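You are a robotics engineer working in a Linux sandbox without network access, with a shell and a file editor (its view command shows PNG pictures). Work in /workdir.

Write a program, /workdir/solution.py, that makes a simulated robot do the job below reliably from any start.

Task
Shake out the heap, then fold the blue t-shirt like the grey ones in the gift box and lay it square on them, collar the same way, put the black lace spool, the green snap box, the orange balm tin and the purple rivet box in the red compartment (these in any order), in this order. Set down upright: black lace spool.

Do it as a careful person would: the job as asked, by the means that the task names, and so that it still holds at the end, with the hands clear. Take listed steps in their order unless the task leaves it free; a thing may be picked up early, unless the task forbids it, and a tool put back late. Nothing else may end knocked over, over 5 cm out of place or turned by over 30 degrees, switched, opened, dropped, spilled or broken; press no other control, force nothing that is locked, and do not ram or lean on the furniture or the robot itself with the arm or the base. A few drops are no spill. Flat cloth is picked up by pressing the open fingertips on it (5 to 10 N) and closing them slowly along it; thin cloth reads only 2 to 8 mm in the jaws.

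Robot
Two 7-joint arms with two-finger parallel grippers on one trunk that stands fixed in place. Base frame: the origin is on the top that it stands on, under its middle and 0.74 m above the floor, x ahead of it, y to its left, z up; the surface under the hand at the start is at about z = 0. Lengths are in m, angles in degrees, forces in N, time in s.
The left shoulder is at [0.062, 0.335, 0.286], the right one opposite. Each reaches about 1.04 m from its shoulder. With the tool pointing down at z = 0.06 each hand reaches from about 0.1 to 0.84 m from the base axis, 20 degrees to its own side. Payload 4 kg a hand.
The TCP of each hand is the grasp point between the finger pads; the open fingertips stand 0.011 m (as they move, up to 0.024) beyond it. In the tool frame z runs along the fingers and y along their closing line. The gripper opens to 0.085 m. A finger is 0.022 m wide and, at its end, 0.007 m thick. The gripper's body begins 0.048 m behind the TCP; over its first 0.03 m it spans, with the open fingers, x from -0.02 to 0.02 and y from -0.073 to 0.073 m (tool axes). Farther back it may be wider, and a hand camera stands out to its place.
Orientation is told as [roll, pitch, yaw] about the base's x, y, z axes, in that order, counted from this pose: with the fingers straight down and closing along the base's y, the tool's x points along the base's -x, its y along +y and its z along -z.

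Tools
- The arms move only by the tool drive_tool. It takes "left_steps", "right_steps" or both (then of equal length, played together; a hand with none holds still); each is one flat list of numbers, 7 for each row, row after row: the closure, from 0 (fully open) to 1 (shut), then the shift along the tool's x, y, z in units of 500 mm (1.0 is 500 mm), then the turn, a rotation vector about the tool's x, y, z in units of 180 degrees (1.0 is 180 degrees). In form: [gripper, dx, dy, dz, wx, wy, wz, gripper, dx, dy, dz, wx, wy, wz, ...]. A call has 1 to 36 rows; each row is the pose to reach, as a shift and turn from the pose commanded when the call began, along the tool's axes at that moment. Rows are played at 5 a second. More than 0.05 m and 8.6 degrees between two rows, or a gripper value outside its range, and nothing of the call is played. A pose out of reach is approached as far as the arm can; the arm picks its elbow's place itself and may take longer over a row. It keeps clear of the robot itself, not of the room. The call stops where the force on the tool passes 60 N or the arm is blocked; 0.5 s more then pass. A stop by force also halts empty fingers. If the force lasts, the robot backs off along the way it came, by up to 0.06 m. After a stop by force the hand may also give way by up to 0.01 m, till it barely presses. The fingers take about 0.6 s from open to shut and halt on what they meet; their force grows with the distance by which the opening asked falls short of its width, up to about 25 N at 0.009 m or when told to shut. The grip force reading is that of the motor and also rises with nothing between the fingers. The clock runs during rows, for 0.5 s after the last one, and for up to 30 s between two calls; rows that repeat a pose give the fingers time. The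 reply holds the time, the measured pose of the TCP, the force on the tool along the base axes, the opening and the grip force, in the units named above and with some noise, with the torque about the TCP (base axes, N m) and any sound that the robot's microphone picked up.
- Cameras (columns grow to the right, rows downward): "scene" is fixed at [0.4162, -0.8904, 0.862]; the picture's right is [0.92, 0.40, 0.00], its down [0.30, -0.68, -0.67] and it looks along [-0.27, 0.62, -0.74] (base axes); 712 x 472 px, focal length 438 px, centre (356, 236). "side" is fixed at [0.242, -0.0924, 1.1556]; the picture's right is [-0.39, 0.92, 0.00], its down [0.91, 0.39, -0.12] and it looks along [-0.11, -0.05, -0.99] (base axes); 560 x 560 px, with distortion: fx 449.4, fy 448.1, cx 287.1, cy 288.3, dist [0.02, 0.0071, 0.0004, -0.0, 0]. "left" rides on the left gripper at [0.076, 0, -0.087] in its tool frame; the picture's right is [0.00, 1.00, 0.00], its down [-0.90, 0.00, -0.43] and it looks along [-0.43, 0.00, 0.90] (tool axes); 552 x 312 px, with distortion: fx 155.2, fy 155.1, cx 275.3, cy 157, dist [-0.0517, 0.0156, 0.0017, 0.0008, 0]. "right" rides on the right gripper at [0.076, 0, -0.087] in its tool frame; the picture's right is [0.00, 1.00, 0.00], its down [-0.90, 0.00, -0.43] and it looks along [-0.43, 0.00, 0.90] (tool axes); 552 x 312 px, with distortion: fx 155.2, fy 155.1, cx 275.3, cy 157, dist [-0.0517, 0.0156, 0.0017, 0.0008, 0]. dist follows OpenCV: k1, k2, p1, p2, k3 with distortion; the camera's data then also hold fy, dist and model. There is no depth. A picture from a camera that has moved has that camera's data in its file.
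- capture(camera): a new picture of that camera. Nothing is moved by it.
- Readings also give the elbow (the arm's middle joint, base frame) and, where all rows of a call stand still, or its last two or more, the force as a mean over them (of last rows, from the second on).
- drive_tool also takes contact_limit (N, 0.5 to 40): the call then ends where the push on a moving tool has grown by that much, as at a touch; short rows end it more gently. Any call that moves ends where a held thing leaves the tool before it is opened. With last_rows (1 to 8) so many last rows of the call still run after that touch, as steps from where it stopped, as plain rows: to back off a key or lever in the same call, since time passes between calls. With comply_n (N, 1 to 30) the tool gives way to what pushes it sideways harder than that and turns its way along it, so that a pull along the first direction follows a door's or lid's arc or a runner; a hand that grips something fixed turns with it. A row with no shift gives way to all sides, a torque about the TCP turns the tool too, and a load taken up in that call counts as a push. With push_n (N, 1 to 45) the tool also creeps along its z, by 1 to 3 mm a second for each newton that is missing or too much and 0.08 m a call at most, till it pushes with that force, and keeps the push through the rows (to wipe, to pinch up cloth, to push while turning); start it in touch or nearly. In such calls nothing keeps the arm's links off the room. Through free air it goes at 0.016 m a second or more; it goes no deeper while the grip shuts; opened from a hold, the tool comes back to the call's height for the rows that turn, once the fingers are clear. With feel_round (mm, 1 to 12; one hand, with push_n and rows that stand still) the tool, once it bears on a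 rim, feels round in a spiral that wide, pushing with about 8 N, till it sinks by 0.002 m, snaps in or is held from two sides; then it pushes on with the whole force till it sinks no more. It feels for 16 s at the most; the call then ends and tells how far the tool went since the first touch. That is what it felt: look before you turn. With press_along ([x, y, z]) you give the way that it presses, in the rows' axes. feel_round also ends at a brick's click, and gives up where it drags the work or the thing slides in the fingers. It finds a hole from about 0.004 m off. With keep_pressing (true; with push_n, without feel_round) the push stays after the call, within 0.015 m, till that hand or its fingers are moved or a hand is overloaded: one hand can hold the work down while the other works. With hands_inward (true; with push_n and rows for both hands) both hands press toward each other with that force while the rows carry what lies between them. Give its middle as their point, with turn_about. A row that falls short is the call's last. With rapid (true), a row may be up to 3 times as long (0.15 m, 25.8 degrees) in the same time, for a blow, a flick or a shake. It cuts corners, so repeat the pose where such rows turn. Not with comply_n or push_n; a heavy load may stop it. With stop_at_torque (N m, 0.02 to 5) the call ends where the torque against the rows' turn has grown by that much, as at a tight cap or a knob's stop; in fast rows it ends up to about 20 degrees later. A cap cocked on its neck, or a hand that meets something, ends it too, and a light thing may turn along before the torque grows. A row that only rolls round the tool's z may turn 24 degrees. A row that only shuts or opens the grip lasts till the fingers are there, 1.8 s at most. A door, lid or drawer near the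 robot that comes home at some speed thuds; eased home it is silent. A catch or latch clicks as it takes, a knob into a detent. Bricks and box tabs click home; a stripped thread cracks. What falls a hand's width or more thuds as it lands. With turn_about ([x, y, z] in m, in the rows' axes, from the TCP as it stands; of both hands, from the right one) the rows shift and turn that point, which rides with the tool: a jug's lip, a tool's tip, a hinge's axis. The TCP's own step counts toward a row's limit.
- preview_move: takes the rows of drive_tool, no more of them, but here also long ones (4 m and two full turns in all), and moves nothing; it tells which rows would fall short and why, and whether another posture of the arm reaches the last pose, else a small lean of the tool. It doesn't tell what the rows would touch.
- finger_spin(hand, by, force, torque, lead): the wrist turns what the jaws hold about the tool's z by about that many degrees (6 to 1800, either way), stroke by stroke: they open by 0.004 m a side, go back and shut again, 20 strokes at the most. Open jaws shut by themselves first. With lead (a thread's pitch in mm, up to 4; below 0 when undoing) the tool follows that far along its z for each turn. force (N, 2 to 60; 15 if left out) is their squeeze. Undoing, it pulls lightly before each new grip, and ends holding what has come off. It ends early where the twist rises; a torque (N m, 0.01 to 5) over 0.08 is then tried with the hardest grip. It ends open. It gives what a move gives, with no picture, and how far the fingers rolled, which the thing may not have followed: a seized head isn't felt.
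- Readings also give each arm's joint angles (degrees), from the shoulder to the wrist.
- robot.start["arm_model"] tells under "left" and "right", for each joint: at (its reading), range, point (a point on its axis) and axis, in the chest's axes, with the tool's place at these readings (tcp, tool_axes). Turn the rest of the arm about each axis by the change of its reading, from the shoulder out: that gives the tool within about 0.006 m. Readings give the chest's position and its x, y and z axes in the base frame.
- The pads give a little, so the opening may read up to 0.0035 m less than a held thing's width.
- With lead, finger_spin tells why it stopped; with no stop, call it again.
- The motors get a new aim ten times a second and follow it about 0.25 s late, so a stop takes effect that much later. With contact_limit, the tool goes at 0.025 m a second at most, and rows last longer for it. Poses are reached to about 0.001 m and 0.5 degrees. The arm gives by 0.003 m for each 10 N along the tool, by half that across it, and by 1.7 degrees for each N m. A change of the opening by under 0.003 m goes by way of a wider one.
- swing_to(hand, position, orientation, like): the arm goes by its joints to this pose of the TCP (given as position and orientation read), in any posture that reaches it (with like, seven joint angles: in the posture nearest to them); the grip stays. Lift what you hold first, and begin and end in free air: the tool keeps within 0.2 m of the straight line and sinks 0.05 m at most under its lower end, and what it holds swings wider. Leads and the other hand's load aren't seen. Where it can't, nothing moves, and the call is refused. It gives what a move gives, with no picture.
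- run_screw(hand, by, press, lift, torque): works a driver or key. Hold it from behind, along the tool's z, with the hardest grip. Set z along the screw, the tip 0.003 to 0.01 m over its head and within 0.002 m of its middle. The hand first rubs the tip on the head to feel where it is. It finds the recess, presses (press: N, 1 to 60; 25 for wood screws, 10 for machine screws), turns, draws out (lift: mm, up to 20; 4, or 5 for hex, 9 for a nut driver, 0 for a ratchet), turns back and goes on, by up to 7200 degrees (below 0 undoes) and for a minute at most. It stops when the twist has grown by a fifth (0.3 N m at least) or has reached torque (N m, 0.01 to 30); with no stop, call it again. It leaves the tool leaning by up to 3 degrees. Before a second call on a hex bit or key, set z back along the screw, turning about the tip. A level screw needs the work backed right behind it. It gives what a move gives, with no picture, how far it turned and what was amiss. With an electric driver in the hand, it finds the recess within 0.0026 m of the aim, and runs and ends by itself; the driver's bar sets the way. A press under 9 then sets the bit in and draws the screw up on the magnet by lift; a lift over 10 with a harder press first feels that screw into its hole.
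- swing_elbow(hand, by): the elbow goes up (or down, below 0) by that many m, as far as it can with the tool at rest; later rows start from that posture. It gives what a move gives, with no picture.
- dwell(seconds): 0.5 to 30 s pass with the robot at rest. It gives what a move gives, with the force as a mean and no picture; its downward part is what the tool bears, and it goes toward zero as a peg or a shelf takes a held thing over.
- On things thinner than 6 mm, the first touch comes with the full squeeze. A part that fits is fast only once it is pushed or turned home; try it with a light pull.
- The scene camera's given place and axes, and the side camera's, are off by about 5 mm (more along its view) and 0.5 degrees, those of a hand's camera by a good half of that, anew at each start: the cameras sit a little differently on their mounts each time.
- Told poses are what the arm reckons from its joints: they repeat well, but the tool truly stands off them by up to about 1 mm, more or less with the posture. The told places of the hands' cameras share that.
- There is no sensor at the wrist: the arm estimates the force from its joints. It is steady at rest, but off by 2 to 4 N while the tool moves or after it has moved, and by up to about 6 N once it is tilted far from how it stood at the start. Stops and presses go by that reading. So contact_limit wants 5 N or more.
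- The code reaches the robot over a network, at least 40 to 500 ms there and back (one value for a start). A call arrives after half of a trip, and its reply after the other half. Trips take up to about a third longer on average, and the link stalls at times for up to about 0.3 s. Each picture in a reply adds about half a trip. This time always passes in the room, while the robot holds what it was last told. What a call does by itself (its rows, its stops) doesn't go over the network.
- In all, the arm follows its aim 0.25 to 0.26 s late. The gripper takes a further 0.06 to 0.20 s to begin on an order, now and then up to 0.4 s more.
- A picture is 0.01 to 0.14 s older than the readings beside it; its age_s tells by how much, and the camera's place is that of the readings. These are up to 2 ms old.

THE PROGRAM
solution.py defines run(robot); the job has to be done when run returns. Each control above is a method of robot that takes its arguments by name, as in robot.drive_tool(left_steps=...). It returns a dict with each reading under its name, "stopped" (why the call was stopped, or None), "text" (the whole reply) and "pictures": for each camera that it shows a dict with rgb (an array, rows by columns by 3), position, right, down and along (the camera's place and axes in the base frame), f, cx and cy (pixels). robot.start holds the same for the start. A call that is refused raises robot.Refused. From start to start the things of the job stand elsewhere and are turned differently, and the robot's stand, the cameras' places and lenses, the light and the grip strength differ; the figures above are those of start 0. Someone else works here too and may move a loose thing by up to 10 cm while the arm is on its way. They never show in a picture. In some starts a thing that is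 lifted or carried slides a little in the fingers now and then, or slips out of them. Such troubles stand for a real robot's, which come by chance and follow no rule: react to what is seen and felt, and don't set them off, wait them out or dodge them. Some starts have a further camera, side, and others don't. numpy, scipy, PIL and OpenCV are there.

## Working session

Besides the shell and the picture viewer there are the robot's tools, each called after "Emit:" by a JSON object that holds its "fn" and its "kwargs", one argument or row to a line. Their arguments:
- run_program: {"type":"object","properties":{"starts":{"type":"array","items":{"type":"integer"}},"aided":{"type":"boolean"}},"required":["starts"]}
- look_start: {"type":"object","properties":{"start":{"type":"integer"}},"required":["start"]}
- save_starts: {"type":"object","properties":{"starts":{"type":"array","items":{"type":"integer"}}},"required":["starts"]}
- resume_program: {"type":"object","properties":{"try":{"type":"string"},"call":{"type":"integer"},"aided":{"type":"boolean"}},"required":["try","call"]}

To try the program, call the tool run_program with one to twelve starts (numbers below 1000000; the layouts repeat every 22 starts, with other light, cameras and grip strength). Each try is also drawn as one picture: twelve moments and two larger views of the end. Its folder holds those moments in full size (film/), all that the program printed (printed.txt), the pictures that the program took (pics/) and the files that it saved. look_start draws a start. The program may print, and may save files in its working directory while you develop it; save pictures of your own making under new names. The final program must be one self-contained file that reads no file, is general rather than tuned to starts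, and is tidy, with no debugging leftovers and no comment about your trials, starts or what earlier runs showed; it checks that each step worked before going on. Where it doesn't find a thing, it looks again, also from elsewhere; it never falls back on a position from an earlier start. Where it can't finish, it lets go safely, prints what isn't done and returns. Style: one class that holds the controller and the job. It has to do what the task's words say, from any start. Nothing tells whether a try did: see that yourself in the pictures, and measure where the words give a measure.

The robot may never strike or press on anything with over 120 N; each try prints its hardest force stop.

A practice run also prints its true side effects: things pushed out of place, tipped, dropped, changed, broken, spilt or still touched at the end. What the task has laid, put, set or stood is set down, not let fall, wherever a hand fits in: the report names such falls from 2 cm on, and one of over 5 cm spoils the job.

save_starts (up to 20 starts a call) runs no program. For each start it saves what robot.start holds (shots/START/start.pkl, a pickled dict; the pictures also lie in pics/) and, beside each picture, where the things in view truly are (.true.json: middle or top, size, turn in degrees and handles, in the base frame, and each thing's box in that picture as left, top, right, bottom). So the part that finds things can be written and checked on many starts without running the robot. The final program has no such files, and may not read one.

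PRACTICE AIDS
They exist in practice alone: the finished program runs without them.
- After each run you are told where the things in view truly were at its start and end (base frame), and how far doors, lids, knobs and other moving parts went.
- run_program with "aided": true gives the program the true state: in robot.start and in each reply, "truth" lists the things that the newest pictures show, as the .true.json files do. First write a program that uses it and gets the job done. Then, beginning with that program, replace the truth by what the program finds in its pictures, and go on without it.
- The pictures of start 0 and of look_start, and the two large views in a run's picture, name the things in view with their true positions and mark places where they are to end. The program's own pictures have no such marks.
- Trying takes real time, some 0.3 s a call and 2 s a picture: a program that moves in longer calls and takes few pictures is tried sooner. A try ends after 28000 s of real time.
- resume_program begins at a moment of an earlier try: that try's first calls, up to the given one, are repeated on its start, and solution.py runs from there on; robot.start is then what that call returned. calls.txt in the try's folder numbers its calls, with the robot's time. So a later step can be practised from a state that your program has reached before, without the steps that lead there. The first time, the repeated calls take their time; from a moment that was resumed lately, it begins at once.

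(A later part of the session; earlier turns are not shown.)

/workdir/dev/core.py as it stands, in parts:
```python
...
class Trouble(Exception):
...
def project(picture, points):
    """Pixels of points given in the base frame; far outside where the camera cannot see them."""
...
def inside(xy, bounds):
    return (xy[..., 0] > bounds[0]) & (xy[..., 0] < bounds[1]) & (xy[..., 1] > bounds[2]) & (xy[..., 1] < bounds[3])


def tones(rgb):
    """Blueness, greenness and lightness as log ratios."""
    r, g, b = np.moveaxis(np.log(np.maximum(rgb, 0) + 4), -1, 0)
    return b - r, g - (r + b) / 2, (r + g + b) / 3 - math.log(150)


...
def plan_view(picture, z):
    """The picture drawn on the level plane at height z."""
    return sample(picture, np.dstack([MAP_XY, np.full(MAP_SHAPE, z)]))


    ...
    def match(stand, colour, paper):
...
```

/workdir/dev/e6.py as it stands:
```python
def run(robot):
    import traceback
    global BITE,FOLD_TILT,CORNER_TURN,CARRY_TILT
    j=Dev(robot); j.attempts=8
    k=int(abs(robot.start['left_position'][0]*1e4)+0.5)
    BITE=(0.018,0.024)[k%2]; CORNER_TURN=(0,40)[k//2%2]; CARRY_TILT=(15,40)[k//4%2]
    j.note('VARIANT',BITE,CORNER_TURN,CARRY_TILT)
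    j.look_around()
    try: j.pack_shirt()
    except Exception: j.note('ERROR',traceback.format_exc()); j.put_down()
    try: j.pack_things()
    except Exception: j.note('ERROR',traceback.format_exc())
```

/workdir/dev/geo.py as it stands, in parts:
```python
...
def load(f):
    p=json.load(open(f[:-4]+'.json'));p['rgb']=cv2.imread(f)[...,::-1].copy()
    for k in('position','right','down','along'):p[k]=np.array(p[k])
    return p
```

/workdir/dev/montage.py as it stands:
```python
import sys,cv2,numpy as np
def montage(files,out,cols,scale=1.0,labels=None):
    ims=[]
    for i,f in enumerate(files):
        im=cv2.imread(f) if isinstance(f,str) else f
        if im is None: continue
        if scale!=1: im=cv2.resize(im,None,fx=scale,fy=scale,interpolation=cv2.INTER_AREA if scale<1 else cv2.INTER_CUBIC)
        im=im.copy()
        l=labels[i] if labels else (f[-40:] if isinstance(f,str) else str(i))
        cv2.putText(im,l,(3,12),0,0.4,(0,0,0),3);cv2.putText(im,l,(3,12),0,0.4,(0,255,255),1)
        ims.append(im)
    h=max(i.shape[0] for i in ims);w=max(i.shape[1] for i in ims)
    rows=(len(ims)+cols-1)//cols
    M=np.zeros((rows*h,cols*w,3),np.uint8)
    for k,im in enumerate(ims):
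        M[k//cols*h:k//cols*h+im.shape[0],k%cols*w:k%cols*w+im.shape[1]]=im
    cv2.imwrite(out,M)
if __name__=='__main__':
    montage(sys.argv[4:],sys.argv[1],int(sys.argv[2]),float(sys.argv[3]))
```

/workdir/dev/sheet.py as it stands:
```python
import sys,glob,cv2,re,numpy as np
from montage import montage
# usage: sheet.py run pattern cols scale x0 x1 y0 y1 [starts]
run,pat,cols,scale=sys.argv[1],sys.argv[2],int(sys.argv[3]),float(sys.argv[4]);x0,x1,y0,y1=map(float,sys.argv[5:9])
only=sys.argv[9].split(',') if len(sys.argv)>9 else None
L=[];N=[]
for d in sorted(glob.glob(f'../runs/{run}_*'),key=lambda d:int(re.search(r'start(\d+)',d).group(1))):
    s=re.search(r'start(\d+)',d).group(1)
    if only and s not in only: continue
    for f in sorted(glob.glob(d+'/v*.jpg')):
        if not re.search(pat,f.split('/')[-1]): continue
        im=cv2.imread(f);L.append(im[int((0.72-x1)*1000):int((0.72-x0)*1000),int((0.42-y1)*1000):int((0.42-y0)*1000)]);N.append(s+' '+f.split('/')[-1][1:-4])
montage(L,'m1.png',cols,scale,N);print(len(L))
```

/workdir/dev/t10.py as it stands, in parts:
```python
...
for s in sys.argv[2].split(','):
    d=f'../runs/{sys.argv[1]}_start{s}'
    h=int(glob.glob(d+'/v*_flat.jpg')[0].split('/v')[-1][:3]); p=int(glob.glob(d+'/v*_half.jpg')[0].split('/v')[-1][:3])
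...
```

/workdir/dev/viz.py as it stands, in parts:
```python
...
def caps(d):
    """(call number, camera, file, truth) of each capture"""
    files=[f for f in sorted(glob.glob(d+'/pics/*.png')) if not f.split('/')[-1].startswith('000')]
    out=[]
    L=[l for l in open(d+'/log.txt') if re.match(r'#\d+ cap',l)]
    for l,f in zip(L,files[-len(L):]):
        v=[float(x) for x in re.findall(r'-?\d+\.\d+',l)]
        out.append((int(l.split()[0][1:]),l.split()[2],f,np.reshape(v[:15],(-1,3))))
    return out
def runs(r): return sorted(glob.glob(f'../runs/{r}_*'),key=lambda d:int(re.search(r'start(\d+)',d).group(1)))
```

View /workdir/dev/m1.png

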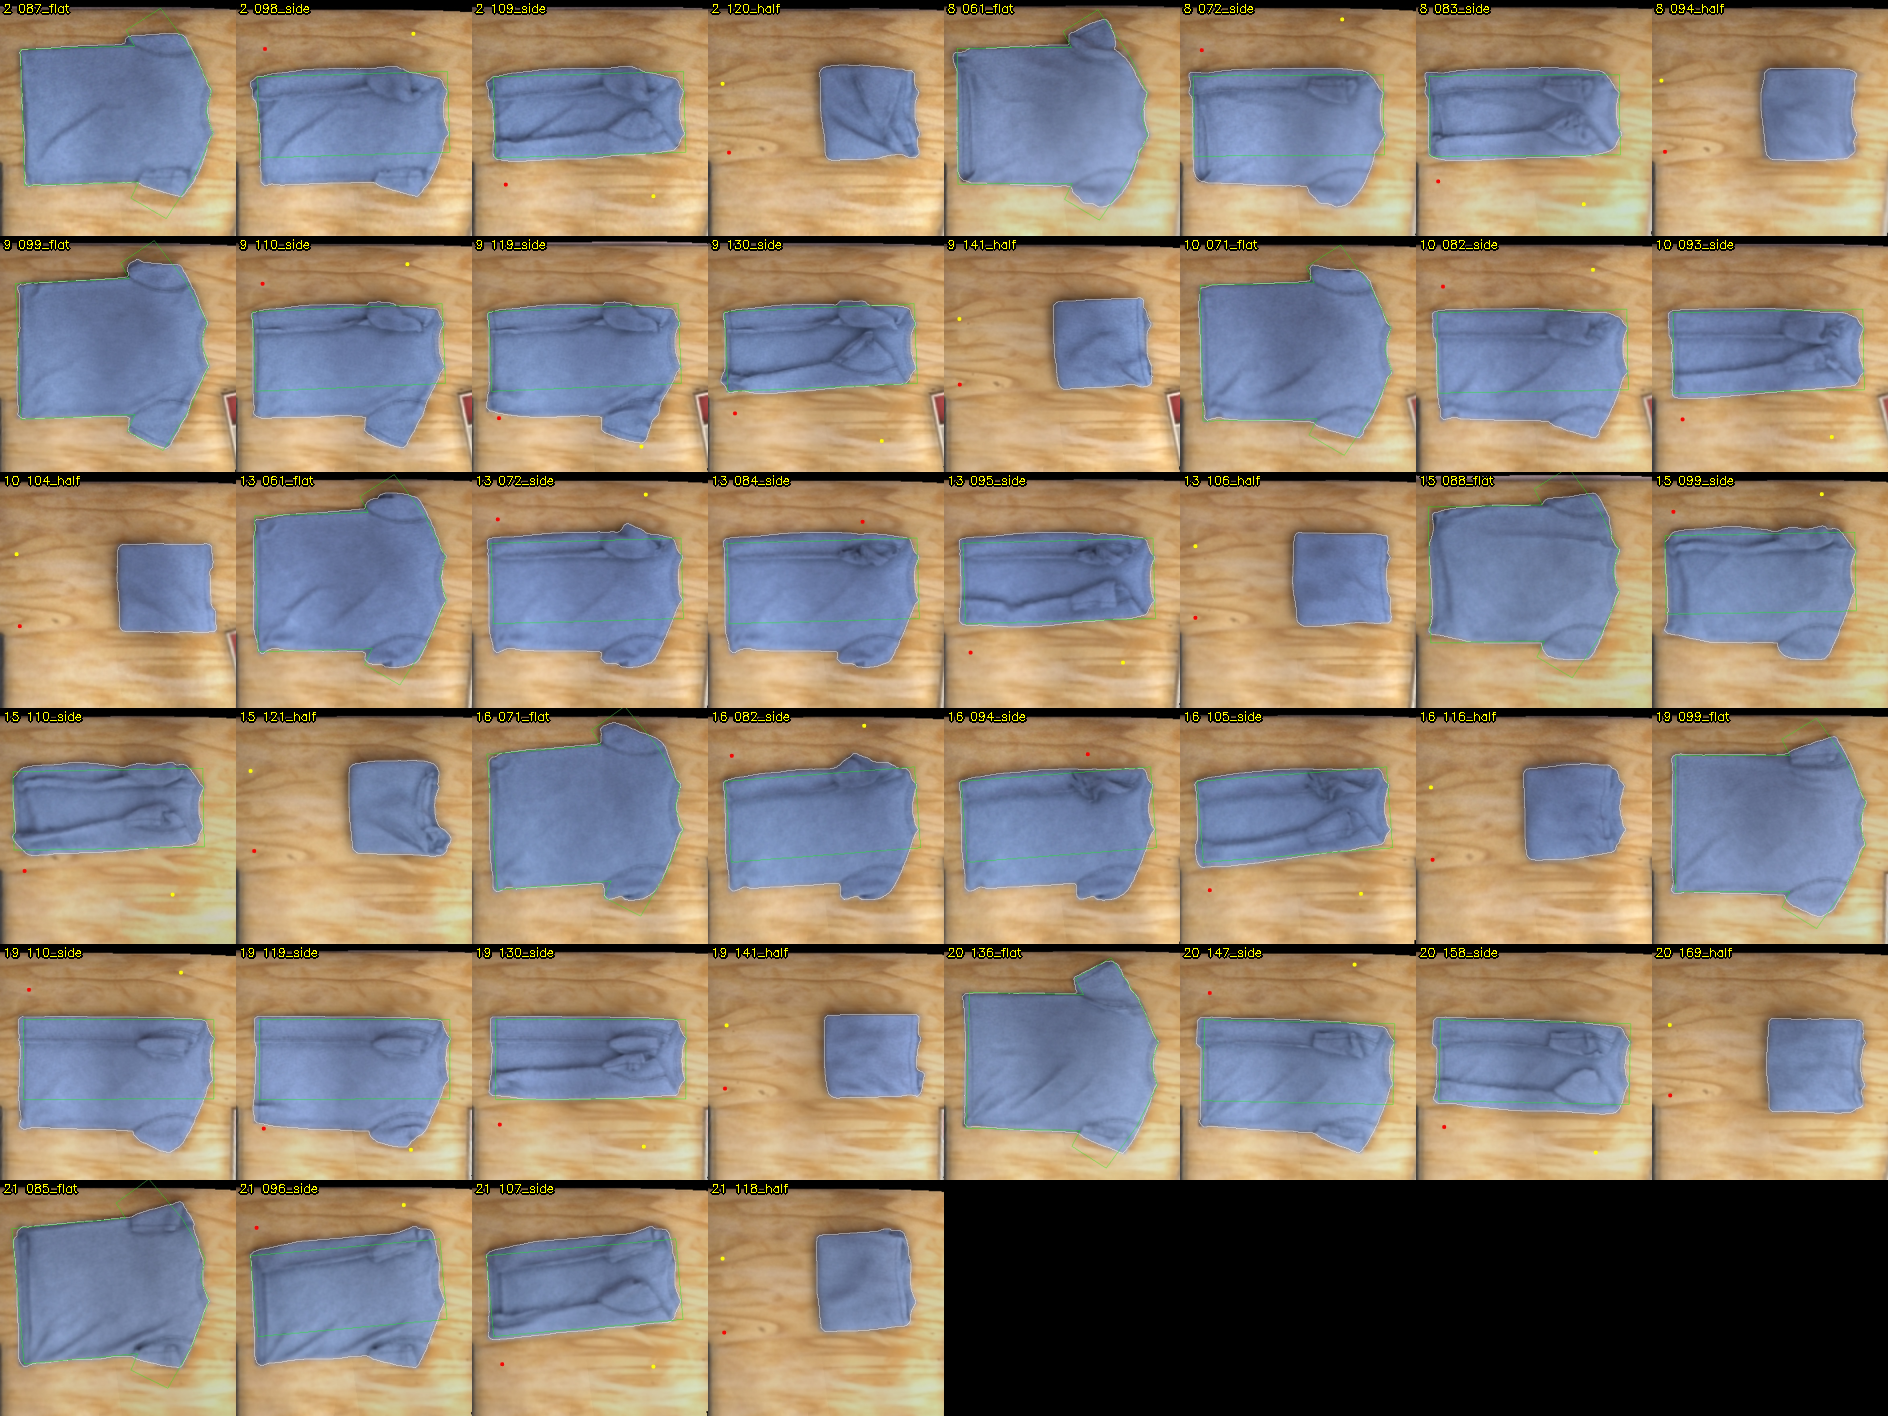

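```bash
cd /workdir/dev; python3 sheet.py 008 'pile' 10 0.42 -0.06 0.4 -0.78 -0.38; cp m1.png m2.png; cat > t9.py <<'E'
import sys
from viz import *
L=[];N=[]
for s in sys.argv[2].split(','):
    d=f'../runs/{sys.argv[1]}_start{s}' if s.isdigit() else '../runs/'+s
    log=open(d+'/log.txt').read();n=int(re.findall(r'#(\d+)',log[:log.index('CARRY')])[-1]) if '#' in log[:log.index('CARRY')] else 0
    c=[x for x in caps(d) if x[1]=='scene' and x[0]>n][:int(sys.argv[3])]
    for k in range(int(sys.argv[3])):
        if k>=len(c): L.append(np.zeros((260,300,3),np.uint8));N.append('');continue
        p=load(c[k][2]);u,v=C.project(p,[0.27,-0.47,0.12] if k<2 else [0.17,-0.57,0.06]).astype(int);r=(130,150) if k<2 else (87,100)
        im=cv2.copyMakeBorder(p['rgb'][...,::-1],200,200,200,200,0)[v+200-r[0]:v+200+r[0],u+200-r[1]:u+200+r[1]]
        L.append(cv2.resize(im,(300,260),interpolation=cv2.INTER_CUBIC));N.append(f'{s} {c[k][0]}')
montage(L,'m1.png',int(sys.argv[3]),1.0,N)
E
python3 t9.py 008 8,9,13,15,16,19 6
```

```text
30
```

View /workdir/dev/m2.png

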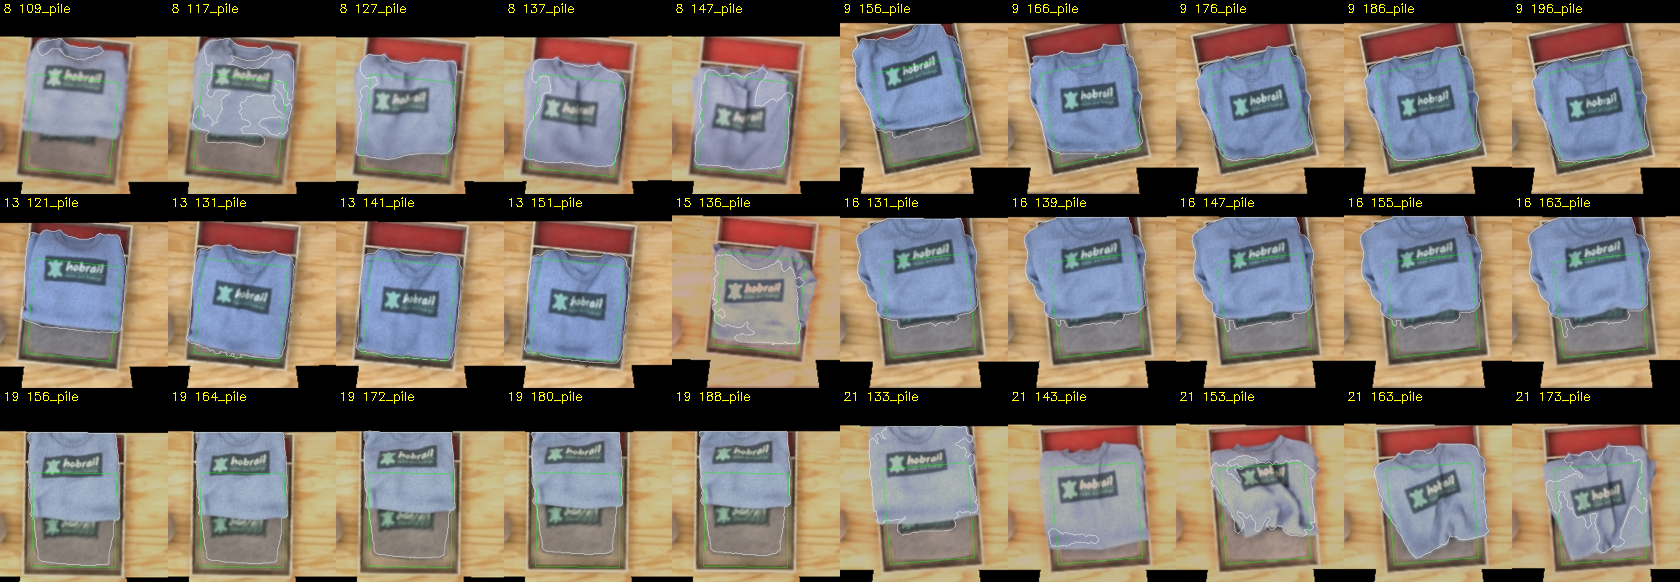

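View /workdir/dev/m1.png

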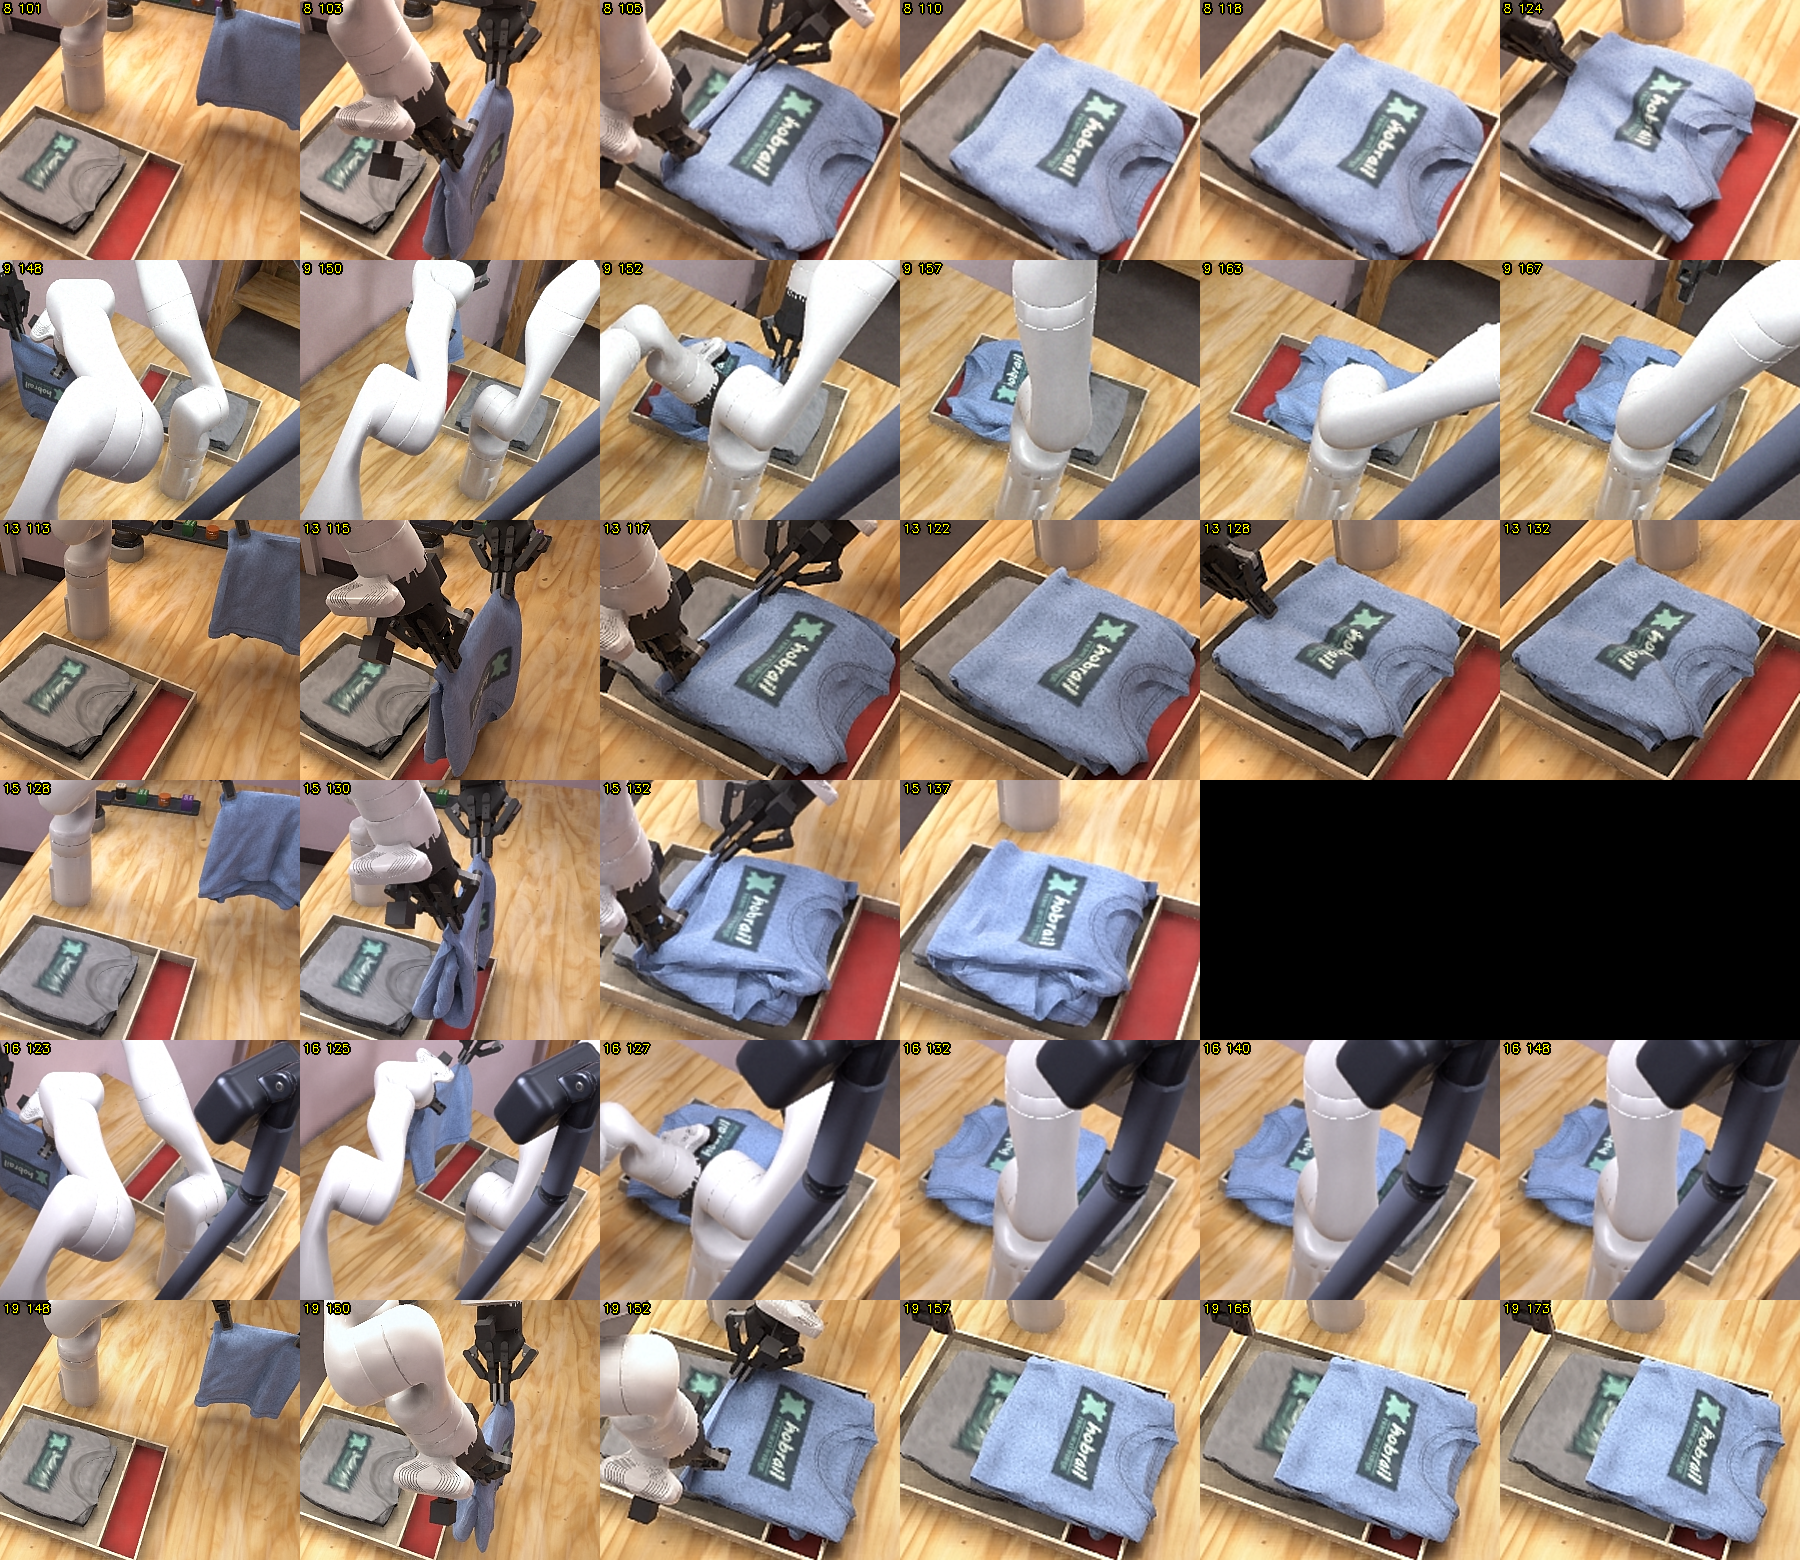

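```bash
cd /workdir/dev; cat > t21.py <<'E'
import sys
from viz import *
L=[];N=[]
for a in sys.argv[3:]:
    s,ns=a.split(':');d=f'../runs/{sys.argv[1]}_start{s}';cs={c[0]:c for c in caps(d)}
    for n in ns.split(','):
        L.append(cv2.imread(cs[int(n)][2]));N.append(f'{s} {n}')
montage(L,'m1.png',int(sys.argv[2]),1.0,N)
E
python3 t21.py 008 3 15:136 8:109 21:133 19:156 13:151 9:196; cd ../runs; for s in 2 8 11 20; do echo == $s; grep -E "^(LOCATE|CLOSE|item)|STOP" 008_start$s/log.txt | sed -n '/LOCATE/,$p' | sed -E 's/ q\[[^]]*\]//; s/drive t=[0-9./]*//' | cut -c1-140 | sed -n '5,22p'; done
```

```text
== 2
LOCATE purple rivet box [0.27, -0.702, -19.557, 0.0]
LOCATE orange balm tin [0.198, 0.184, 10.999, 0.0]
CLOSE orange balm tin [0.199, 0.183, 12.198, 0.0]
item width 0.039
#153   | r [0.4507 -0.5992 0.0623] [-16 0 0] F[-0.9 0.6 0.4] w0.0 g16.6 STOP stopped in row 25 (right hand): the held thing left the tool; t
LOCATE orange balm tin [0.454, -0.614, 7.902, 0.0]
CLOSE orange balm tin [0.455, -0.615, 28.405, 0.0]
LOCATE orange balm tin [0.454, -0.615, 8.65, 0.0]
CLOSE orange balm tin [0.454, -0.615, 8.079, 0.0]
LOCATE orange balm tin [0.454, -0.614, 9.202, 0.0]
CLOSE orange balm tin [0.454, -0.615, 6.604, 0.0]
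LOCATE orange balm tin [0.454, -0.615, 0.51, 0.0]
CLOSE orange balm tin [0.454, -0.614, 7.824, 0.0]
LOCATE orange balm tin [0.454, -0.614, 7.386, 0.0]
CLOSE orange balm tin [0.454, -0.615, 2.133, 0.0]
LOCATE orange balm tin [0.455, -0.615, 9.274, 0.0]
CLOSE orange balm tin [0.454, -0.615, 9.742, 0.0]
LOCATE orange balm tin [0.455, -0.615, 4.247, 0.0]
== 8
LOCATE purple rivet box [0.265, -0.651, 172.539, 0.0]
LOCATE orange balm tin [0.198, 0.189, 12.055, 0.0]
CLOSE orange balm tin [0.198, 0.188, 9.448, 0.0]
item width 0.039
#180   | r [0.4499 -0.2002 0.0311] [-6 0 0] F[-2.0 -0.3 -0.3] w0.0389 g31.2 STOP stopped in row 1 (right hand): the force on the tool change
LOCATE orange balm tin [0.454, -0.198, 94.499, 90.0]
CLOSE orange balm tin [0.452, -0.197, 7.806, 0.0]
CLOSE orange balm tin [0.452, -0.197, 23.448, 0.0]
item width 0.038
#198   | r [0.4481 -0.2 0.0328] [-6 0 0] F[-1.2 -0.2 -0.1] w0.0385 g31.0 STOP stopped in row 1 (right hand): the force on the tool changed b
LOCATE orange balm tin None
LOCATE orange balm tin [0.45, -0.198, 97.095, 90.0]
CLOSE orange balm tin [0.448, -0.197, 10.775, 0.0]
CLOSE orange balm tin [0.449, -0.197, 5.857, 0.0]
item width 0.038
#218   | r [0.4519 -0.2008 0.0349] [-6 0 0] F[-0.5 0.4 0.8] w0.0381 g31.3 STOP stopped in row 1 (right hand): the force on the tool changed 
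LOCATE orange balm tin None
LOCATE orange balm tin None
== 11
LOCATE purple rivet box [0.265, -0.652, 0.871, 0.0]
LOCATE orange balm tin [0.197, 0.186, 8.062, 0.0]
CLOSE orange balm tin [0.198, 0.187, 8.344, 0.0]
item width 0.039
#180   | r [0.4483 -0.2 0.0339] [1 0 0] F[-0.9 0.4 0.1] w0.0389 g38.7 STOP stopped in row 1 (right hand): the force on the tool changed by a
LOCATE orange balm tin [0.446, -0.197, 92.205, 90.0]
CLOSE orange balm tin [0.445, -0.198, 6.573, 0.0]
CLOSE orange balm tin [0.446, -0.198, 17.388, 0.0]
item width 0.039
#198   | r [0.4505 -0.2005 0.0319] [1 0 0] F[-0.1 -0.4 1.4] w0.0384 g37.7 STOP stopped in row 1 (right hand): the force on the tool changed 
LOCATE orange balm tin [0.451, -0.197, 89.006, 90.0]
CLOSE orange balm tin [0.451, -0.198, 19.171, 0.0]
CLOSE orange balm tin [0.45, -0.198, -0.694, 0.0]
item width 0.038
#216   | r [0.4507 -0.2001 0.0347] [2 0 0] F[-1.3 0.2 2.4] w0.038 g38.7 STOP stopped in row 1 (right hand): the force on the tool changed by
LOCATE orange balm tin [0.451, -0.197, 86.722, 90.0]
CLOSE orange balm tin [0.45, -0.197, 18.22, 0.0]
CLOSE orange balm tin [0.451, -0.198, 2.429, 0.0]
== 20
LOCATE purple rivet box [0.289, -0.701, -14.648, 0.0]
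LOCATE orange balm tin [0.196, 0.181, -5.984, 0.0]
CLOSE orange balm tin [0.198, 0.18, 11.306, 0.0]
item width 0.039
#204   | r [0.3063 -0.6376 0.0337] [-14 0 0] F[0.1 1.7 1.7] w0.0385 g29.3 STOP stopped in row 1 (right hand): the force on the tool changed 
LOCATE orange balm tin [0.308, -0.644, 16.727, 0.0]
LOCATE green snap box [0.124, 0.181, 1.37, 0.0]
CLOSE green snap box [0.126, 0.18, 1.118, 0.0]
item width 0.04
#222   | r [0.451 -0.1993 0.0386] [-14 -10 2] F[-0.8 1.4 3.3] w0.04 g29.1 STOP stopped in row 1 (right hand): the force on the tool changed 
LOCATE green snap box [0.409, -0.195, -15.76, 0.0]
CLOSE green snap box [0.409, -0.194, 166.159, 0.0]
item width 0.04
#238   | r [0.4508 -0.2002 0.0359] [-14 0 0] F[-1.2 -0.1 1.8] w0.04 g29.6 STOP stopped in row 1 (right hand): the force on the tool changed 
LOCATE green snap box [0.438, -0.203, -16.946, 0.0]
CLOSE green snap box [0.438, -0.202, -13.8, 0.0]
item width 0.04
#252   | r [0.4504 -0.3119 0.0897] [-14 0 0] F[0.4 1.0 0.7] w0.0 g23.7 STOP stopped in row 12 (right hand): the held thing left the tool; th
```

View /workdir/dev/m1.png

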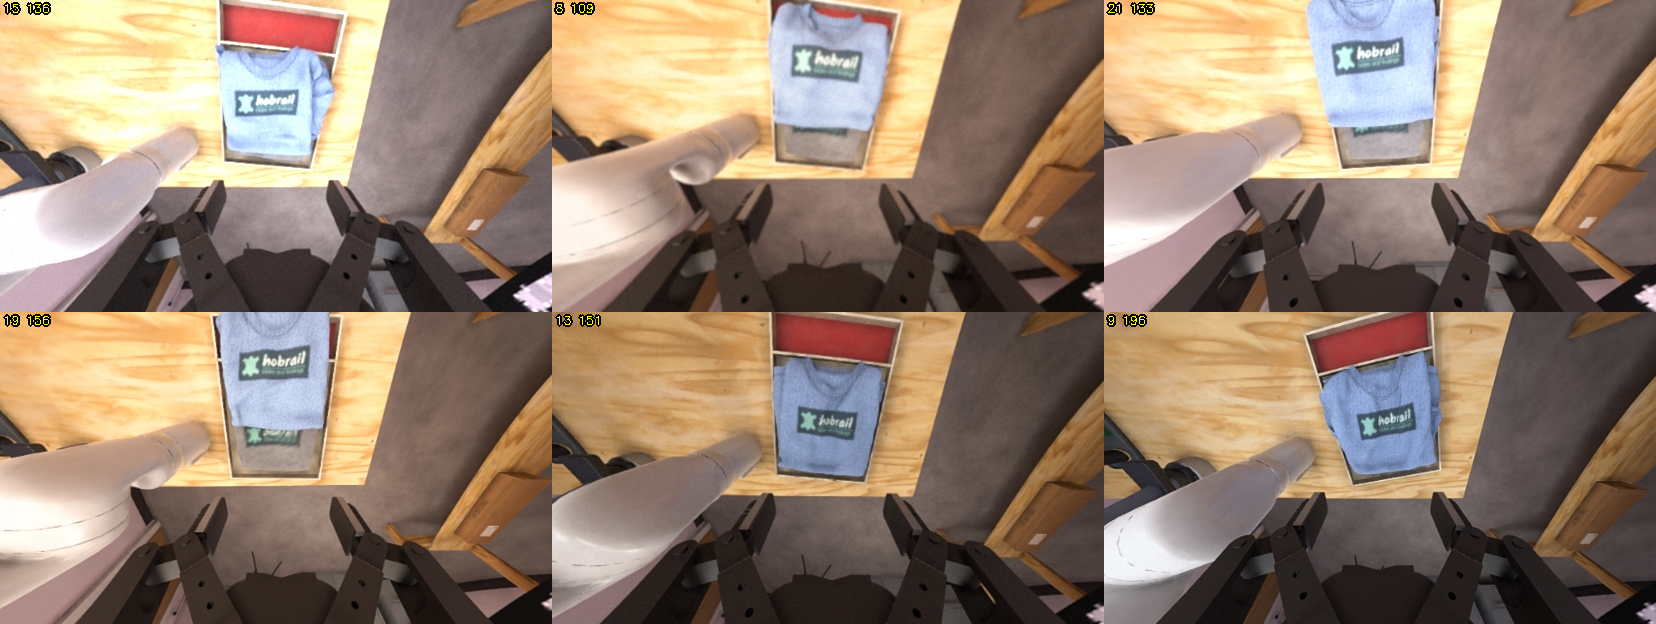

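```bash
cd /workdir/runs; sed -n '/^#155 /,/^#165 /p' 008_start2/log.txt | cut -c1-260; echo; sed -n '/^#173 /,/^#183 /p' 008_start8/log.txt | cut -c1-330
```

```text
#155 drive t=395.3/2400  | r [0.4867 -0.5973 0.2132] [-3 0 0] F[-0.5 0.6 1.3] w0.0853 g0.2 q[-176 -63 -82 82 -64 100 78] 
   TEXT right hand out of reach, approached as far as the arm can: row 3 (row 3: joint 1 at its end (1 is at the shoulder); short by 0.019 m and 3.0 degrees)
#156 cap right [[0.374, -0.37, 0.013], [0.529, -0.347, 0.01], [0.528, -0.266, 0.01], [0.429, -0.303, 0.006]] [0.435, -0.371, 0.002] 0.29 0.047
LOCATE orange balm tin [0.454, -0.614, 7.902, 0.0]
#157 drive t=397.0/2403  | r [0.4724 -0.6035 0.1652] [-2 0 -1] F[-1.7 -0.9 0.4] w0.0764 g0.1 q[-175 -63 -88 88 -64 92 83] 
   TEXT right hand out of reach, approached as far as the arm can: row 2 (row 2: joint 1 at its end (1 is at the shoulder); short by 0.027 m and 1.0 degrees)
#158 cap right [[0.374, -0.37, 0.013], [0.529, -0.347, 0.01], [0.528, -0.266, 0.01], [0.429, -0.303, 0.006]] [0.435, -0.371, 0.002] 0.29 0.047
CLOSE orange balm tin [0.455, -0.615, 28.405, 0.0]
#159 drive t=399.8/2408  | r [0.4656 -0.6053 0.1324] [-1 0 -1] F[-1.6 0.3 0.6] w0.0752 g0.1 q[-175 -68 -87 92 -68 91 86] 
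   TEXT right hand out of reach, approached as far as the arm can: row 1 (row 1: joint 1 at its end (1 is at the shoulder); short by 0.012 m and 1.0 degrees)
#160 drive t=401.5/2410  | r [0.4658 -0.6054 0.1226] [0 0 -1] F[-0.9 2.1 -0.5] w0.0752 g0.1 q[-175 -70 -87 92 -69 91 88] 
   TEXT right hand out of reach, approached as far as the arm can: row 1 (row 1: joint 1 at its end (1 is at the shoulder); short by 0.023 m and 0.0 degrees)
#161 drive t=402.5/2411  | r [0.4658 -0.6054 0.1226] [0 0 -1] F[-1.1 1.8 -0.6] w0.0752 g0.1 q[-175 -70 -87 92 -69 91 88] 
#162 drive t=404.4/2413  | r [0.4655 -0.6049 0.2128] [-1 0 -1] F[-1.9 0.1 -0.1] w0.0752 g0.0 q[-175 -56 -90 85 -56 92 81] 
#163 drive t=406.4/2416  | r [0.4672 -0.6049 0.2139] [-1 0 -1] F[-2.4 0.3 0.6] w0.0853 g0.1 q[-175 -57 -89 85 -58 93 81] 
   TEXT right hand out of reach, approached as far as the arm can: row 1 (row 1: joint 1 at its end (1 is at the shoulder); short by 0.037 m and 1.0 degrees)
#164 cap right [[0.374, -0.37, 0.013], [0.529, -0.347, 0.01], [0.528, -0.266, 0.01], [0.429, -0.303, 0.006]] [0.435, -0.371, 0.002] 0.29 0.047
LOCATE orange balm tin [0.454, -0.615, 8.65, 0.0]
#165 drive t=408.6/2420  | r [0.464 -0.6064 0.1876] [-1 0 -1] F[-0.2 -0.8 -0.5] w0.0764 g0.1 q[-175 -60 -89 88 -60 91 83] 

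#173 drive t=407.0/2383  | r [0.1986 0.1877 0.0353] [0 0 0] F[-0.5 0.3 -0.1] w0.0389 g30.2 q[-81 -57 -131 86 -47 59 -38] 
item width 0.039
#174 drive t=413.8/2396  | r [0.4094 -0.5975 0.0822] [-6 0 -1] F[-0.7 0.3 -2.0] w0.0389 g30.8 q[-175 -76 -83 104 -75 92 95] 
   TEXT right hand out of reach, approached as far as the arm can: row 26 (row 26: joint 1 at its end (1 is at the shoulder); short by 0.044 m and 0.0 degrees)
#175 drive t=414.8/2397  | r [0.3914 -0.5958 0.0802] [-6 0 -1] F[-0.2 -0.3 -1.9] w0.0389 g30.7 q[-175 -74 -85 108 -73 89 98] 
   TEXT right hand out of reach, approached as far as the arm can: row 2 (row 2: joint 1 at its end (1 is at the shoulder); short by 0.02 m and 0.0 degrees)
#176 drive t=415.7/2399  | r [0.3878 -0.5949 0.0781] [-6 0 -1] F[0.1 -0.6 -2.6] w0.0389 g30.4 q[-175 -74 -86 108 -73 88 98] 
   TEXT right hand out of reach, approached as far as the arm can: row 1 (row 1: joint 1 at its end (1 is at the shoulder); short by 0.037 m and 0.0 degrees)
#177 drive t=416.6/2400  | r [0.385 -0.5947 0.0769] [-5 0 -1] F[-0.1 0.2 -2.3] w0.0389 g30.3 q[-175 -73 -86 109 -73 87 99] 
   TEXT right hand out of reach, approached as far as the arm can: row 1 (row 1: joint 1 at its end (1 is at the shoulder); short by 0.036 m and 0.0 degrees)
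#178 drive t=419.7/2406  | r [0.4496 -0.1994 0.0837] [-6 0 0] F[-1.4 -0.6 -1.6] w0.0389 g31.1 q[-118 -78 -80 110 -75 95 44] 
#179 drive t=420.9/2408  | r [0.4494 -0.201 0.0637] [-6 0 0] F[-1.3 -0.4 -1.8] w0.0389 g30.6 q[-118 -79 -82 111 -77 94 44] 
#180 drive t=423.3/2412  | r [0.4499 -0.2002 0.0311] [-6 0 0] F[-2.0 -0.3 -0.3] w0.0389 g31.2 q[-119 -83 -84 112 -81 92 45] STOP stopped in row 1 (right hand): the force on the tool changed by as much as was asked; the commanded pose now lies on the row's line, as far along as the tool got
#181 drive t=424.6/2414  | r [0.4499 -0.2002 0.031] [-6 0 0] F[-1.8 -0.2 -0.8] w0.0485 g0.1 q[-119 -83 -84 112 -81 92 45] 
#182 drive t=425.8/2415  | r [0.4498 -0.2006 0.1211] [-6 0 0] F[-1.2 0.1 -1.4] w0.0485 g0.0 q[-118 -74 -77 108 -70 97 43] 
#183 drive t=427.1/2417  | r [0.4939 -0.201 0.2309] [0 0 0] F[-0.6 0.3 -0.7] w0.0851 g0.0 q[-122 -61 -78 90 -60 101 38] 
```

```bash
cd /workdir/runs; python3 - <<'E'
import re
for s in (8,13):
    L=open(f'008_start{s}/log.txt').read().split('\n');k=[i for i,l in enumerate(L) if ' swing ' in l][-1]
    for l in L[k:k+(48 if s==8 else 0)]:
        m=re.match(r'#(\d+) \w+ .*\| r \[([^\]]*)\] \[([^\]]*)\].*q\[([^\]]*)\]',l)
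        if m: print(m.group(1),[round(float(v),2) for v in m.group(2).split()],m.group(3),'|',m.group(4))
for s in (1,2,8,9,10,11,13,15,16,19,20,21):
    t=open(f'008_start{s}/log.txt').read();t=t[:t.index('LOCATE')] if 'LOCATE' in t else t
    for h in 'lr':
        q=[int(m.split()[2]) for m in re.findall(r'\| '+h+r' [^|\n]*q\[([^\]]*)\]',t)];print(s,h,min(q),max(q),end='; ')
    print(len(re.findall('out of reach',t)))
E
cat ../dev/stops.py; cd ../dev; python3 - <<'E'
from viz import *
for s in (15,8,21):
    print(s,end=' ')
    for n,cam,f,_ in [c for c in caps(f'../runs/008_start{s}') if c[1]=='right'][::3][:12]:
        p=load(f);v=C.plan_view(p,0.);c=v[C.inside(C.MAP_XY,C.TABLE)&(v.min(-1)>25)&(v.max(-1)<245)];b,g,l=C.tones(c);w=c[(b<np.percentile(b,25)+0.3)&(abs(g-.07)<.15)]
        print(n,np.median(w,0).astype(int).tolist(),end=' ')
    print()
E
```

```text
152 [0.38, -0.3, 0.25] 0 0 0 | 3 6 -3 112 0 63 -6
153 [0.2, 0.15, 0.23] 0 0 0 | 62 31 -21 82 11 70 -84
155 [0.27, 0.19, 0.11] -1 0 0 | 58 46 -17 78 14 58 -79
157 [0.27, 0.19, 0.08] 0 0 0 | 59 48 -16 79 15 55 -78
158 [0.27, 0.19, 0.04] 1 0 0 | 59 52 -17 80 17 50 -80
159 [0.27, 0.19, 0.04] 0 0 0 | 59 52 -17 80 17 50 -80
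160 [0.28, -0.65, 0.08] -6 0 0 | -75 33 -26 114 23 37 29
161 [0.27, -0.65, 0.06] -6 0 0 | -74 35 -24 116 24 34 28
162 [0.27, -0.65, 0.04] -6 0 0 | -73 38 -22 116 26 31 26
163 [0.27, -0.65, 0.04] -6 0 0 | -73 38 -22 116 26 31 26
164 [0.27, -0.65, 0.13] -6 0 0 | -78 27 -29 112 18 45 33
165 [0.32, -0.65, 0.23] 0 0 0 | -76 22 -33 98 13 64 39
167 [0.24, 0.15, 0.23] 0 0 0 | -80 -45 -114 77 -40 83 -36
169 [0.2, 0.19, 0.11] 0 0 0 | -79 -52 -126 83 -43 67 -41
171 [0.2, 0.19, 0.08] 0 0 0 | -81 -53 -130 84 -43 64 -40
172 [0.2, 0.19, 0.04] 0 0 0 | -81 -57 -131 86 -47 59 -38
173 [0.2, 0.19, 0.04] 0 0 0 | -81 -57 -131 86 -47 59 -38
174 [0.41, -0.6, 0.08] -6 0 -1 | -175 -76 -83 104 -75 92 95
175 [0.39, -0.6, 0.08] -6 0 -1 | -175 -74 -85 108 -73 89 98
176 [0.39, -0.59, 0.08] -6 0 -1 | -175 -74 -86 108 -73 88 98
177 [0.39, -0.59, 0.08] -5 0 -1 | -175 -73 -86 109 -73 87 99
178 [0.45, -0.2, 0.08] -6 0 0 | -118 -78 -80 110 -75 95 44
179 [0.45, -0.2, 0.06] -6 0 0 | -118 -79 -82 111 -77 94 44
180 [0.45, -0.2, 0.03] -6 0 0 | -119 -83 -84 112 -81 92 45
181 [0.45, -0.2, 0.03] -6 0 0 | -119 -83 -84 112 -81 92 45
182 [0.45, -0.2, 0.12] -6 0 0 | -118 -74 -77 108 -70 97 43
183 [0.49, -0.2, 0.23] 0 0 0 | -122 -61 -78 90 -60 101 38
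185 [0.45, -0.2, 0.1] 4 0 0 | -118 -70 -84 108 -69 89 51
1 l -31 78; 1 r -118 38; 0
2 l -27 72; 2 r -68 77; 0
8 l -32 63; 8 r -58 49; 0
9 l -25 81; 9 r -120 49; 0
10 l -28 71; 10 r -124 50; 0
11 l -25 63; 11 r -68 58; 1
13 l -30 88; 13 r -64 56; 0
15 l -33 78; 15 r -106 60; 0
16 l -34 85; 16 r -62 56; 1
19 l -27 65; 19 r -51 49; 0
20 l -28 60; 20 r -63 42; 0
21 l -33 77; 21 r -175 50; 2
import sys,re,numpy as np
sys.path.insert(0,'/workdir');import solution as S
from viz import runs
for d in runs(sys.argv[1]):
    for l in open(d+'/log.txt'):
        if 'STOP' in l and 'as much as was asked' not in l:
            h=re.search(r'\((\w+) hand\)',l);h=h.group(1)[0] if h else re.search(r'\| (\w) ',l).group(1)
            m=re.search(r'\| %s \[(.*?)\] \[(.*?)\]'%h,l);p=np.array((m.group(1)+' '+m.group(2)).split(),float)
            R=S.tool_axes(p);w=p[:3]-0.31*R[:,2]
            if len(sys.argv)>2 and p[2]>0.5: print(w.round(3).tolist(),end=' ');continue
            print('\n',d.split('_')[-1],l.split()[0],h,p.round(3).tolist(),'wrist',w.round(2),'cam',(p[:3]+R@[0.1,0,-0.09]).round(2),'body %.3f'%(p[0]-0.05*R[0,2]+0.06*abs(R[0,1])),l.split('STOP')[1][12:90],end='')
15 4 [209, 176, 134] 12 [215, 170, 120] 73 [203, 161, 116] 99 [197, 157, 112] 117 [170, 134, 104] 140 [216, 174, 127] 155 [200, 165, 121] 169 [167, 142, 114] 183 [219, 174, 121] 189 [200, 158, 112] 195 [217, 173, 124] 
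8 4 [207, 156, 106] 33 [205, 151, 94] 68 [217, 156, 96] 83 [203, 148, 92] 109 [183, 150, 125] 137 [178, 143, 122] 154 [194, 143, 89] 168 [213, 160, 103] 186 [193, 140, 88] 204 [187, 136, 85] 222 [189, 137, 85] 228 [197, 144, 89] 
21 4 [215, 168, 119] 43 [203, 157, 108] 85 [202, 155, 106] 103 [150, 119, 88] 118 [211, 162, 110] 153 [196, 168, 159] 177 [217, 169, 121] 192 [166, 135, 107] 198 [199, 151, 103] 212 [184, 139, 95] 226 [197, 152, 104] 232 [200, 153, 105] 
```

```bash
cd /workdir/dev; cat > t22.py <<'E'
import sys
from viz import *
for d in runs(sys.argv[1]):
    log=open(d+'/log.txt').read()
    if 'CARRY' not in log: continue
    n=int(re.findall(r'#(\d+)',log[:log.index('CARRY')])[-1])
    cs=[c for c in caps(d) if n-1<=c[0]<n+16 and len(c[3])]
    print(d[-7:],re.search('VARIANT.*',log).group(0)[8:],re.search(r'FOLDED \S+ \S+ \S+ (.*)',log).group(1),'hem gap',[int(1000*np.linalg.norm(c[3][0]-c[3][1])) for c in cs],[p for p in re.findall(r'pinched (.*)',log[log.rindex('MIDDLE'):])][:5])
E
python3 t22.py 008 | sed 's/0\.00//g' | cut -c1-220; python3 - <<'E'
from viz import *
L=[];N=[]
for s in (8,13,15,19,21,10,2,20):
    d=f'../runs/008_start{s}';log=open(d+'/log.txt').read();n=int(re.findall(r'#(\d+)',log[:log.index('CARRY')])[-1])
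    cs=[x for x in caps(d) if x[1]=='scene' and x[0]>=n-1][:3]
    for c in cs:
        p=load(c[2]);m=c[3][:4].mean(0)+([0,0.06,0] if c is cs[0] else [0,0,0.06]);u,v=C.project(p,m).astype(int);r=int(0.17*p['f']/np.linalg.norm(m-p['position']))
        im=cv2.copyMakeBorder(p['rgb'][...,::-1],200,200,200,200,0)[v+200-r:v+200+r,u+200-r:u+200+r]
        L.append(cv2.resize(im,(300,300),interpolation=cv2.INTER_CUBIC));N.append(f'{s} {c[0]}')
montage(L,'m1.png',6,1.0,N)
E
```

```text
_start1 0.024 40 15 [0.242, 0.228] 0.011 hem gap [120, 120, 120, 120, 120, 120, 120, 120, 120] ['[37, 47]', '[47, 25]', '[37, 28]']
_start2 0.018 0 15 [0.238, 0.231] 6 hem gap [156, 156, 156, 156, 156, 156, 156, 156, 156] ['[23, 32]', '[23, 27]', '[21, 17]']
_start8 0.024 0 40 [0.229, 0.229] 6 hem gap [109, 109, 172, 166, 186, 189, 189] ['[22, 48]', '[22, 19]', '[3, 19]', '[7, 78]', '[0.0]']
_start9 0.024 0 40 [0.235, 0.22] 7 hem gap [126, 126, 196, 197, 213, 214, 214] ['[36, 59]', '[29, 0.0]', '[36, 4]', '[32, 32]', '[36, 68]']
start10 0.024 0 15 [0.238, 0.221] 8 hem gap [116, 116, 116, 116, 116, 116, 116, 116, 116] ['[29, 32]', '[29, 36]', '[36, 32]']
start13 0.024 0 40 [0.237, 0.228] 5 hem gap [114, 114, 149, 137, 170, 169, 169] ['[23, 21]', '[16]', '[37, 16]', '[28, 28]', '[69, 69]']
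start15 0.024 40 40 [0.234, 0.234] 0.017 hem gap [165, 165, 197, 195, 230, 229, 229] ['[32, 48]', '[27, 23]', '[21, 17]', '[67, 8]']
start16 0.018 0 40 [0.243, 0.231] 0.011 hem gap [127, 127, 249, 244, 232, 232, 232] ['[29, 29]', '[29]', '[21, 23]', '[16, 21]', '[39, 68]']
start19 0.024 0 40 [0.239, 0.206] 9 hem gap [90, 90, 113, 113, 152, 153, 153] ['[23, 53]', '[26, 0.0]', '[33, 33]', '[33, 26]', '[59, 83]']
start20 0.018 0 15 [0.238, 0.233] 6 hem gap [113, 113, 113, 113, 113, 113, 113, 113, 113] ['[2, 2]', '[2, 15]', '[2, 53]']
start21 0.024 0 40 [0.234, 0.243] 8 hem gap [127, 127, 180, 176, 211, 211, 211] ['[27, 37]', '[24, 37]', '[17, 24]', '[68, 71]', '[17]']
```

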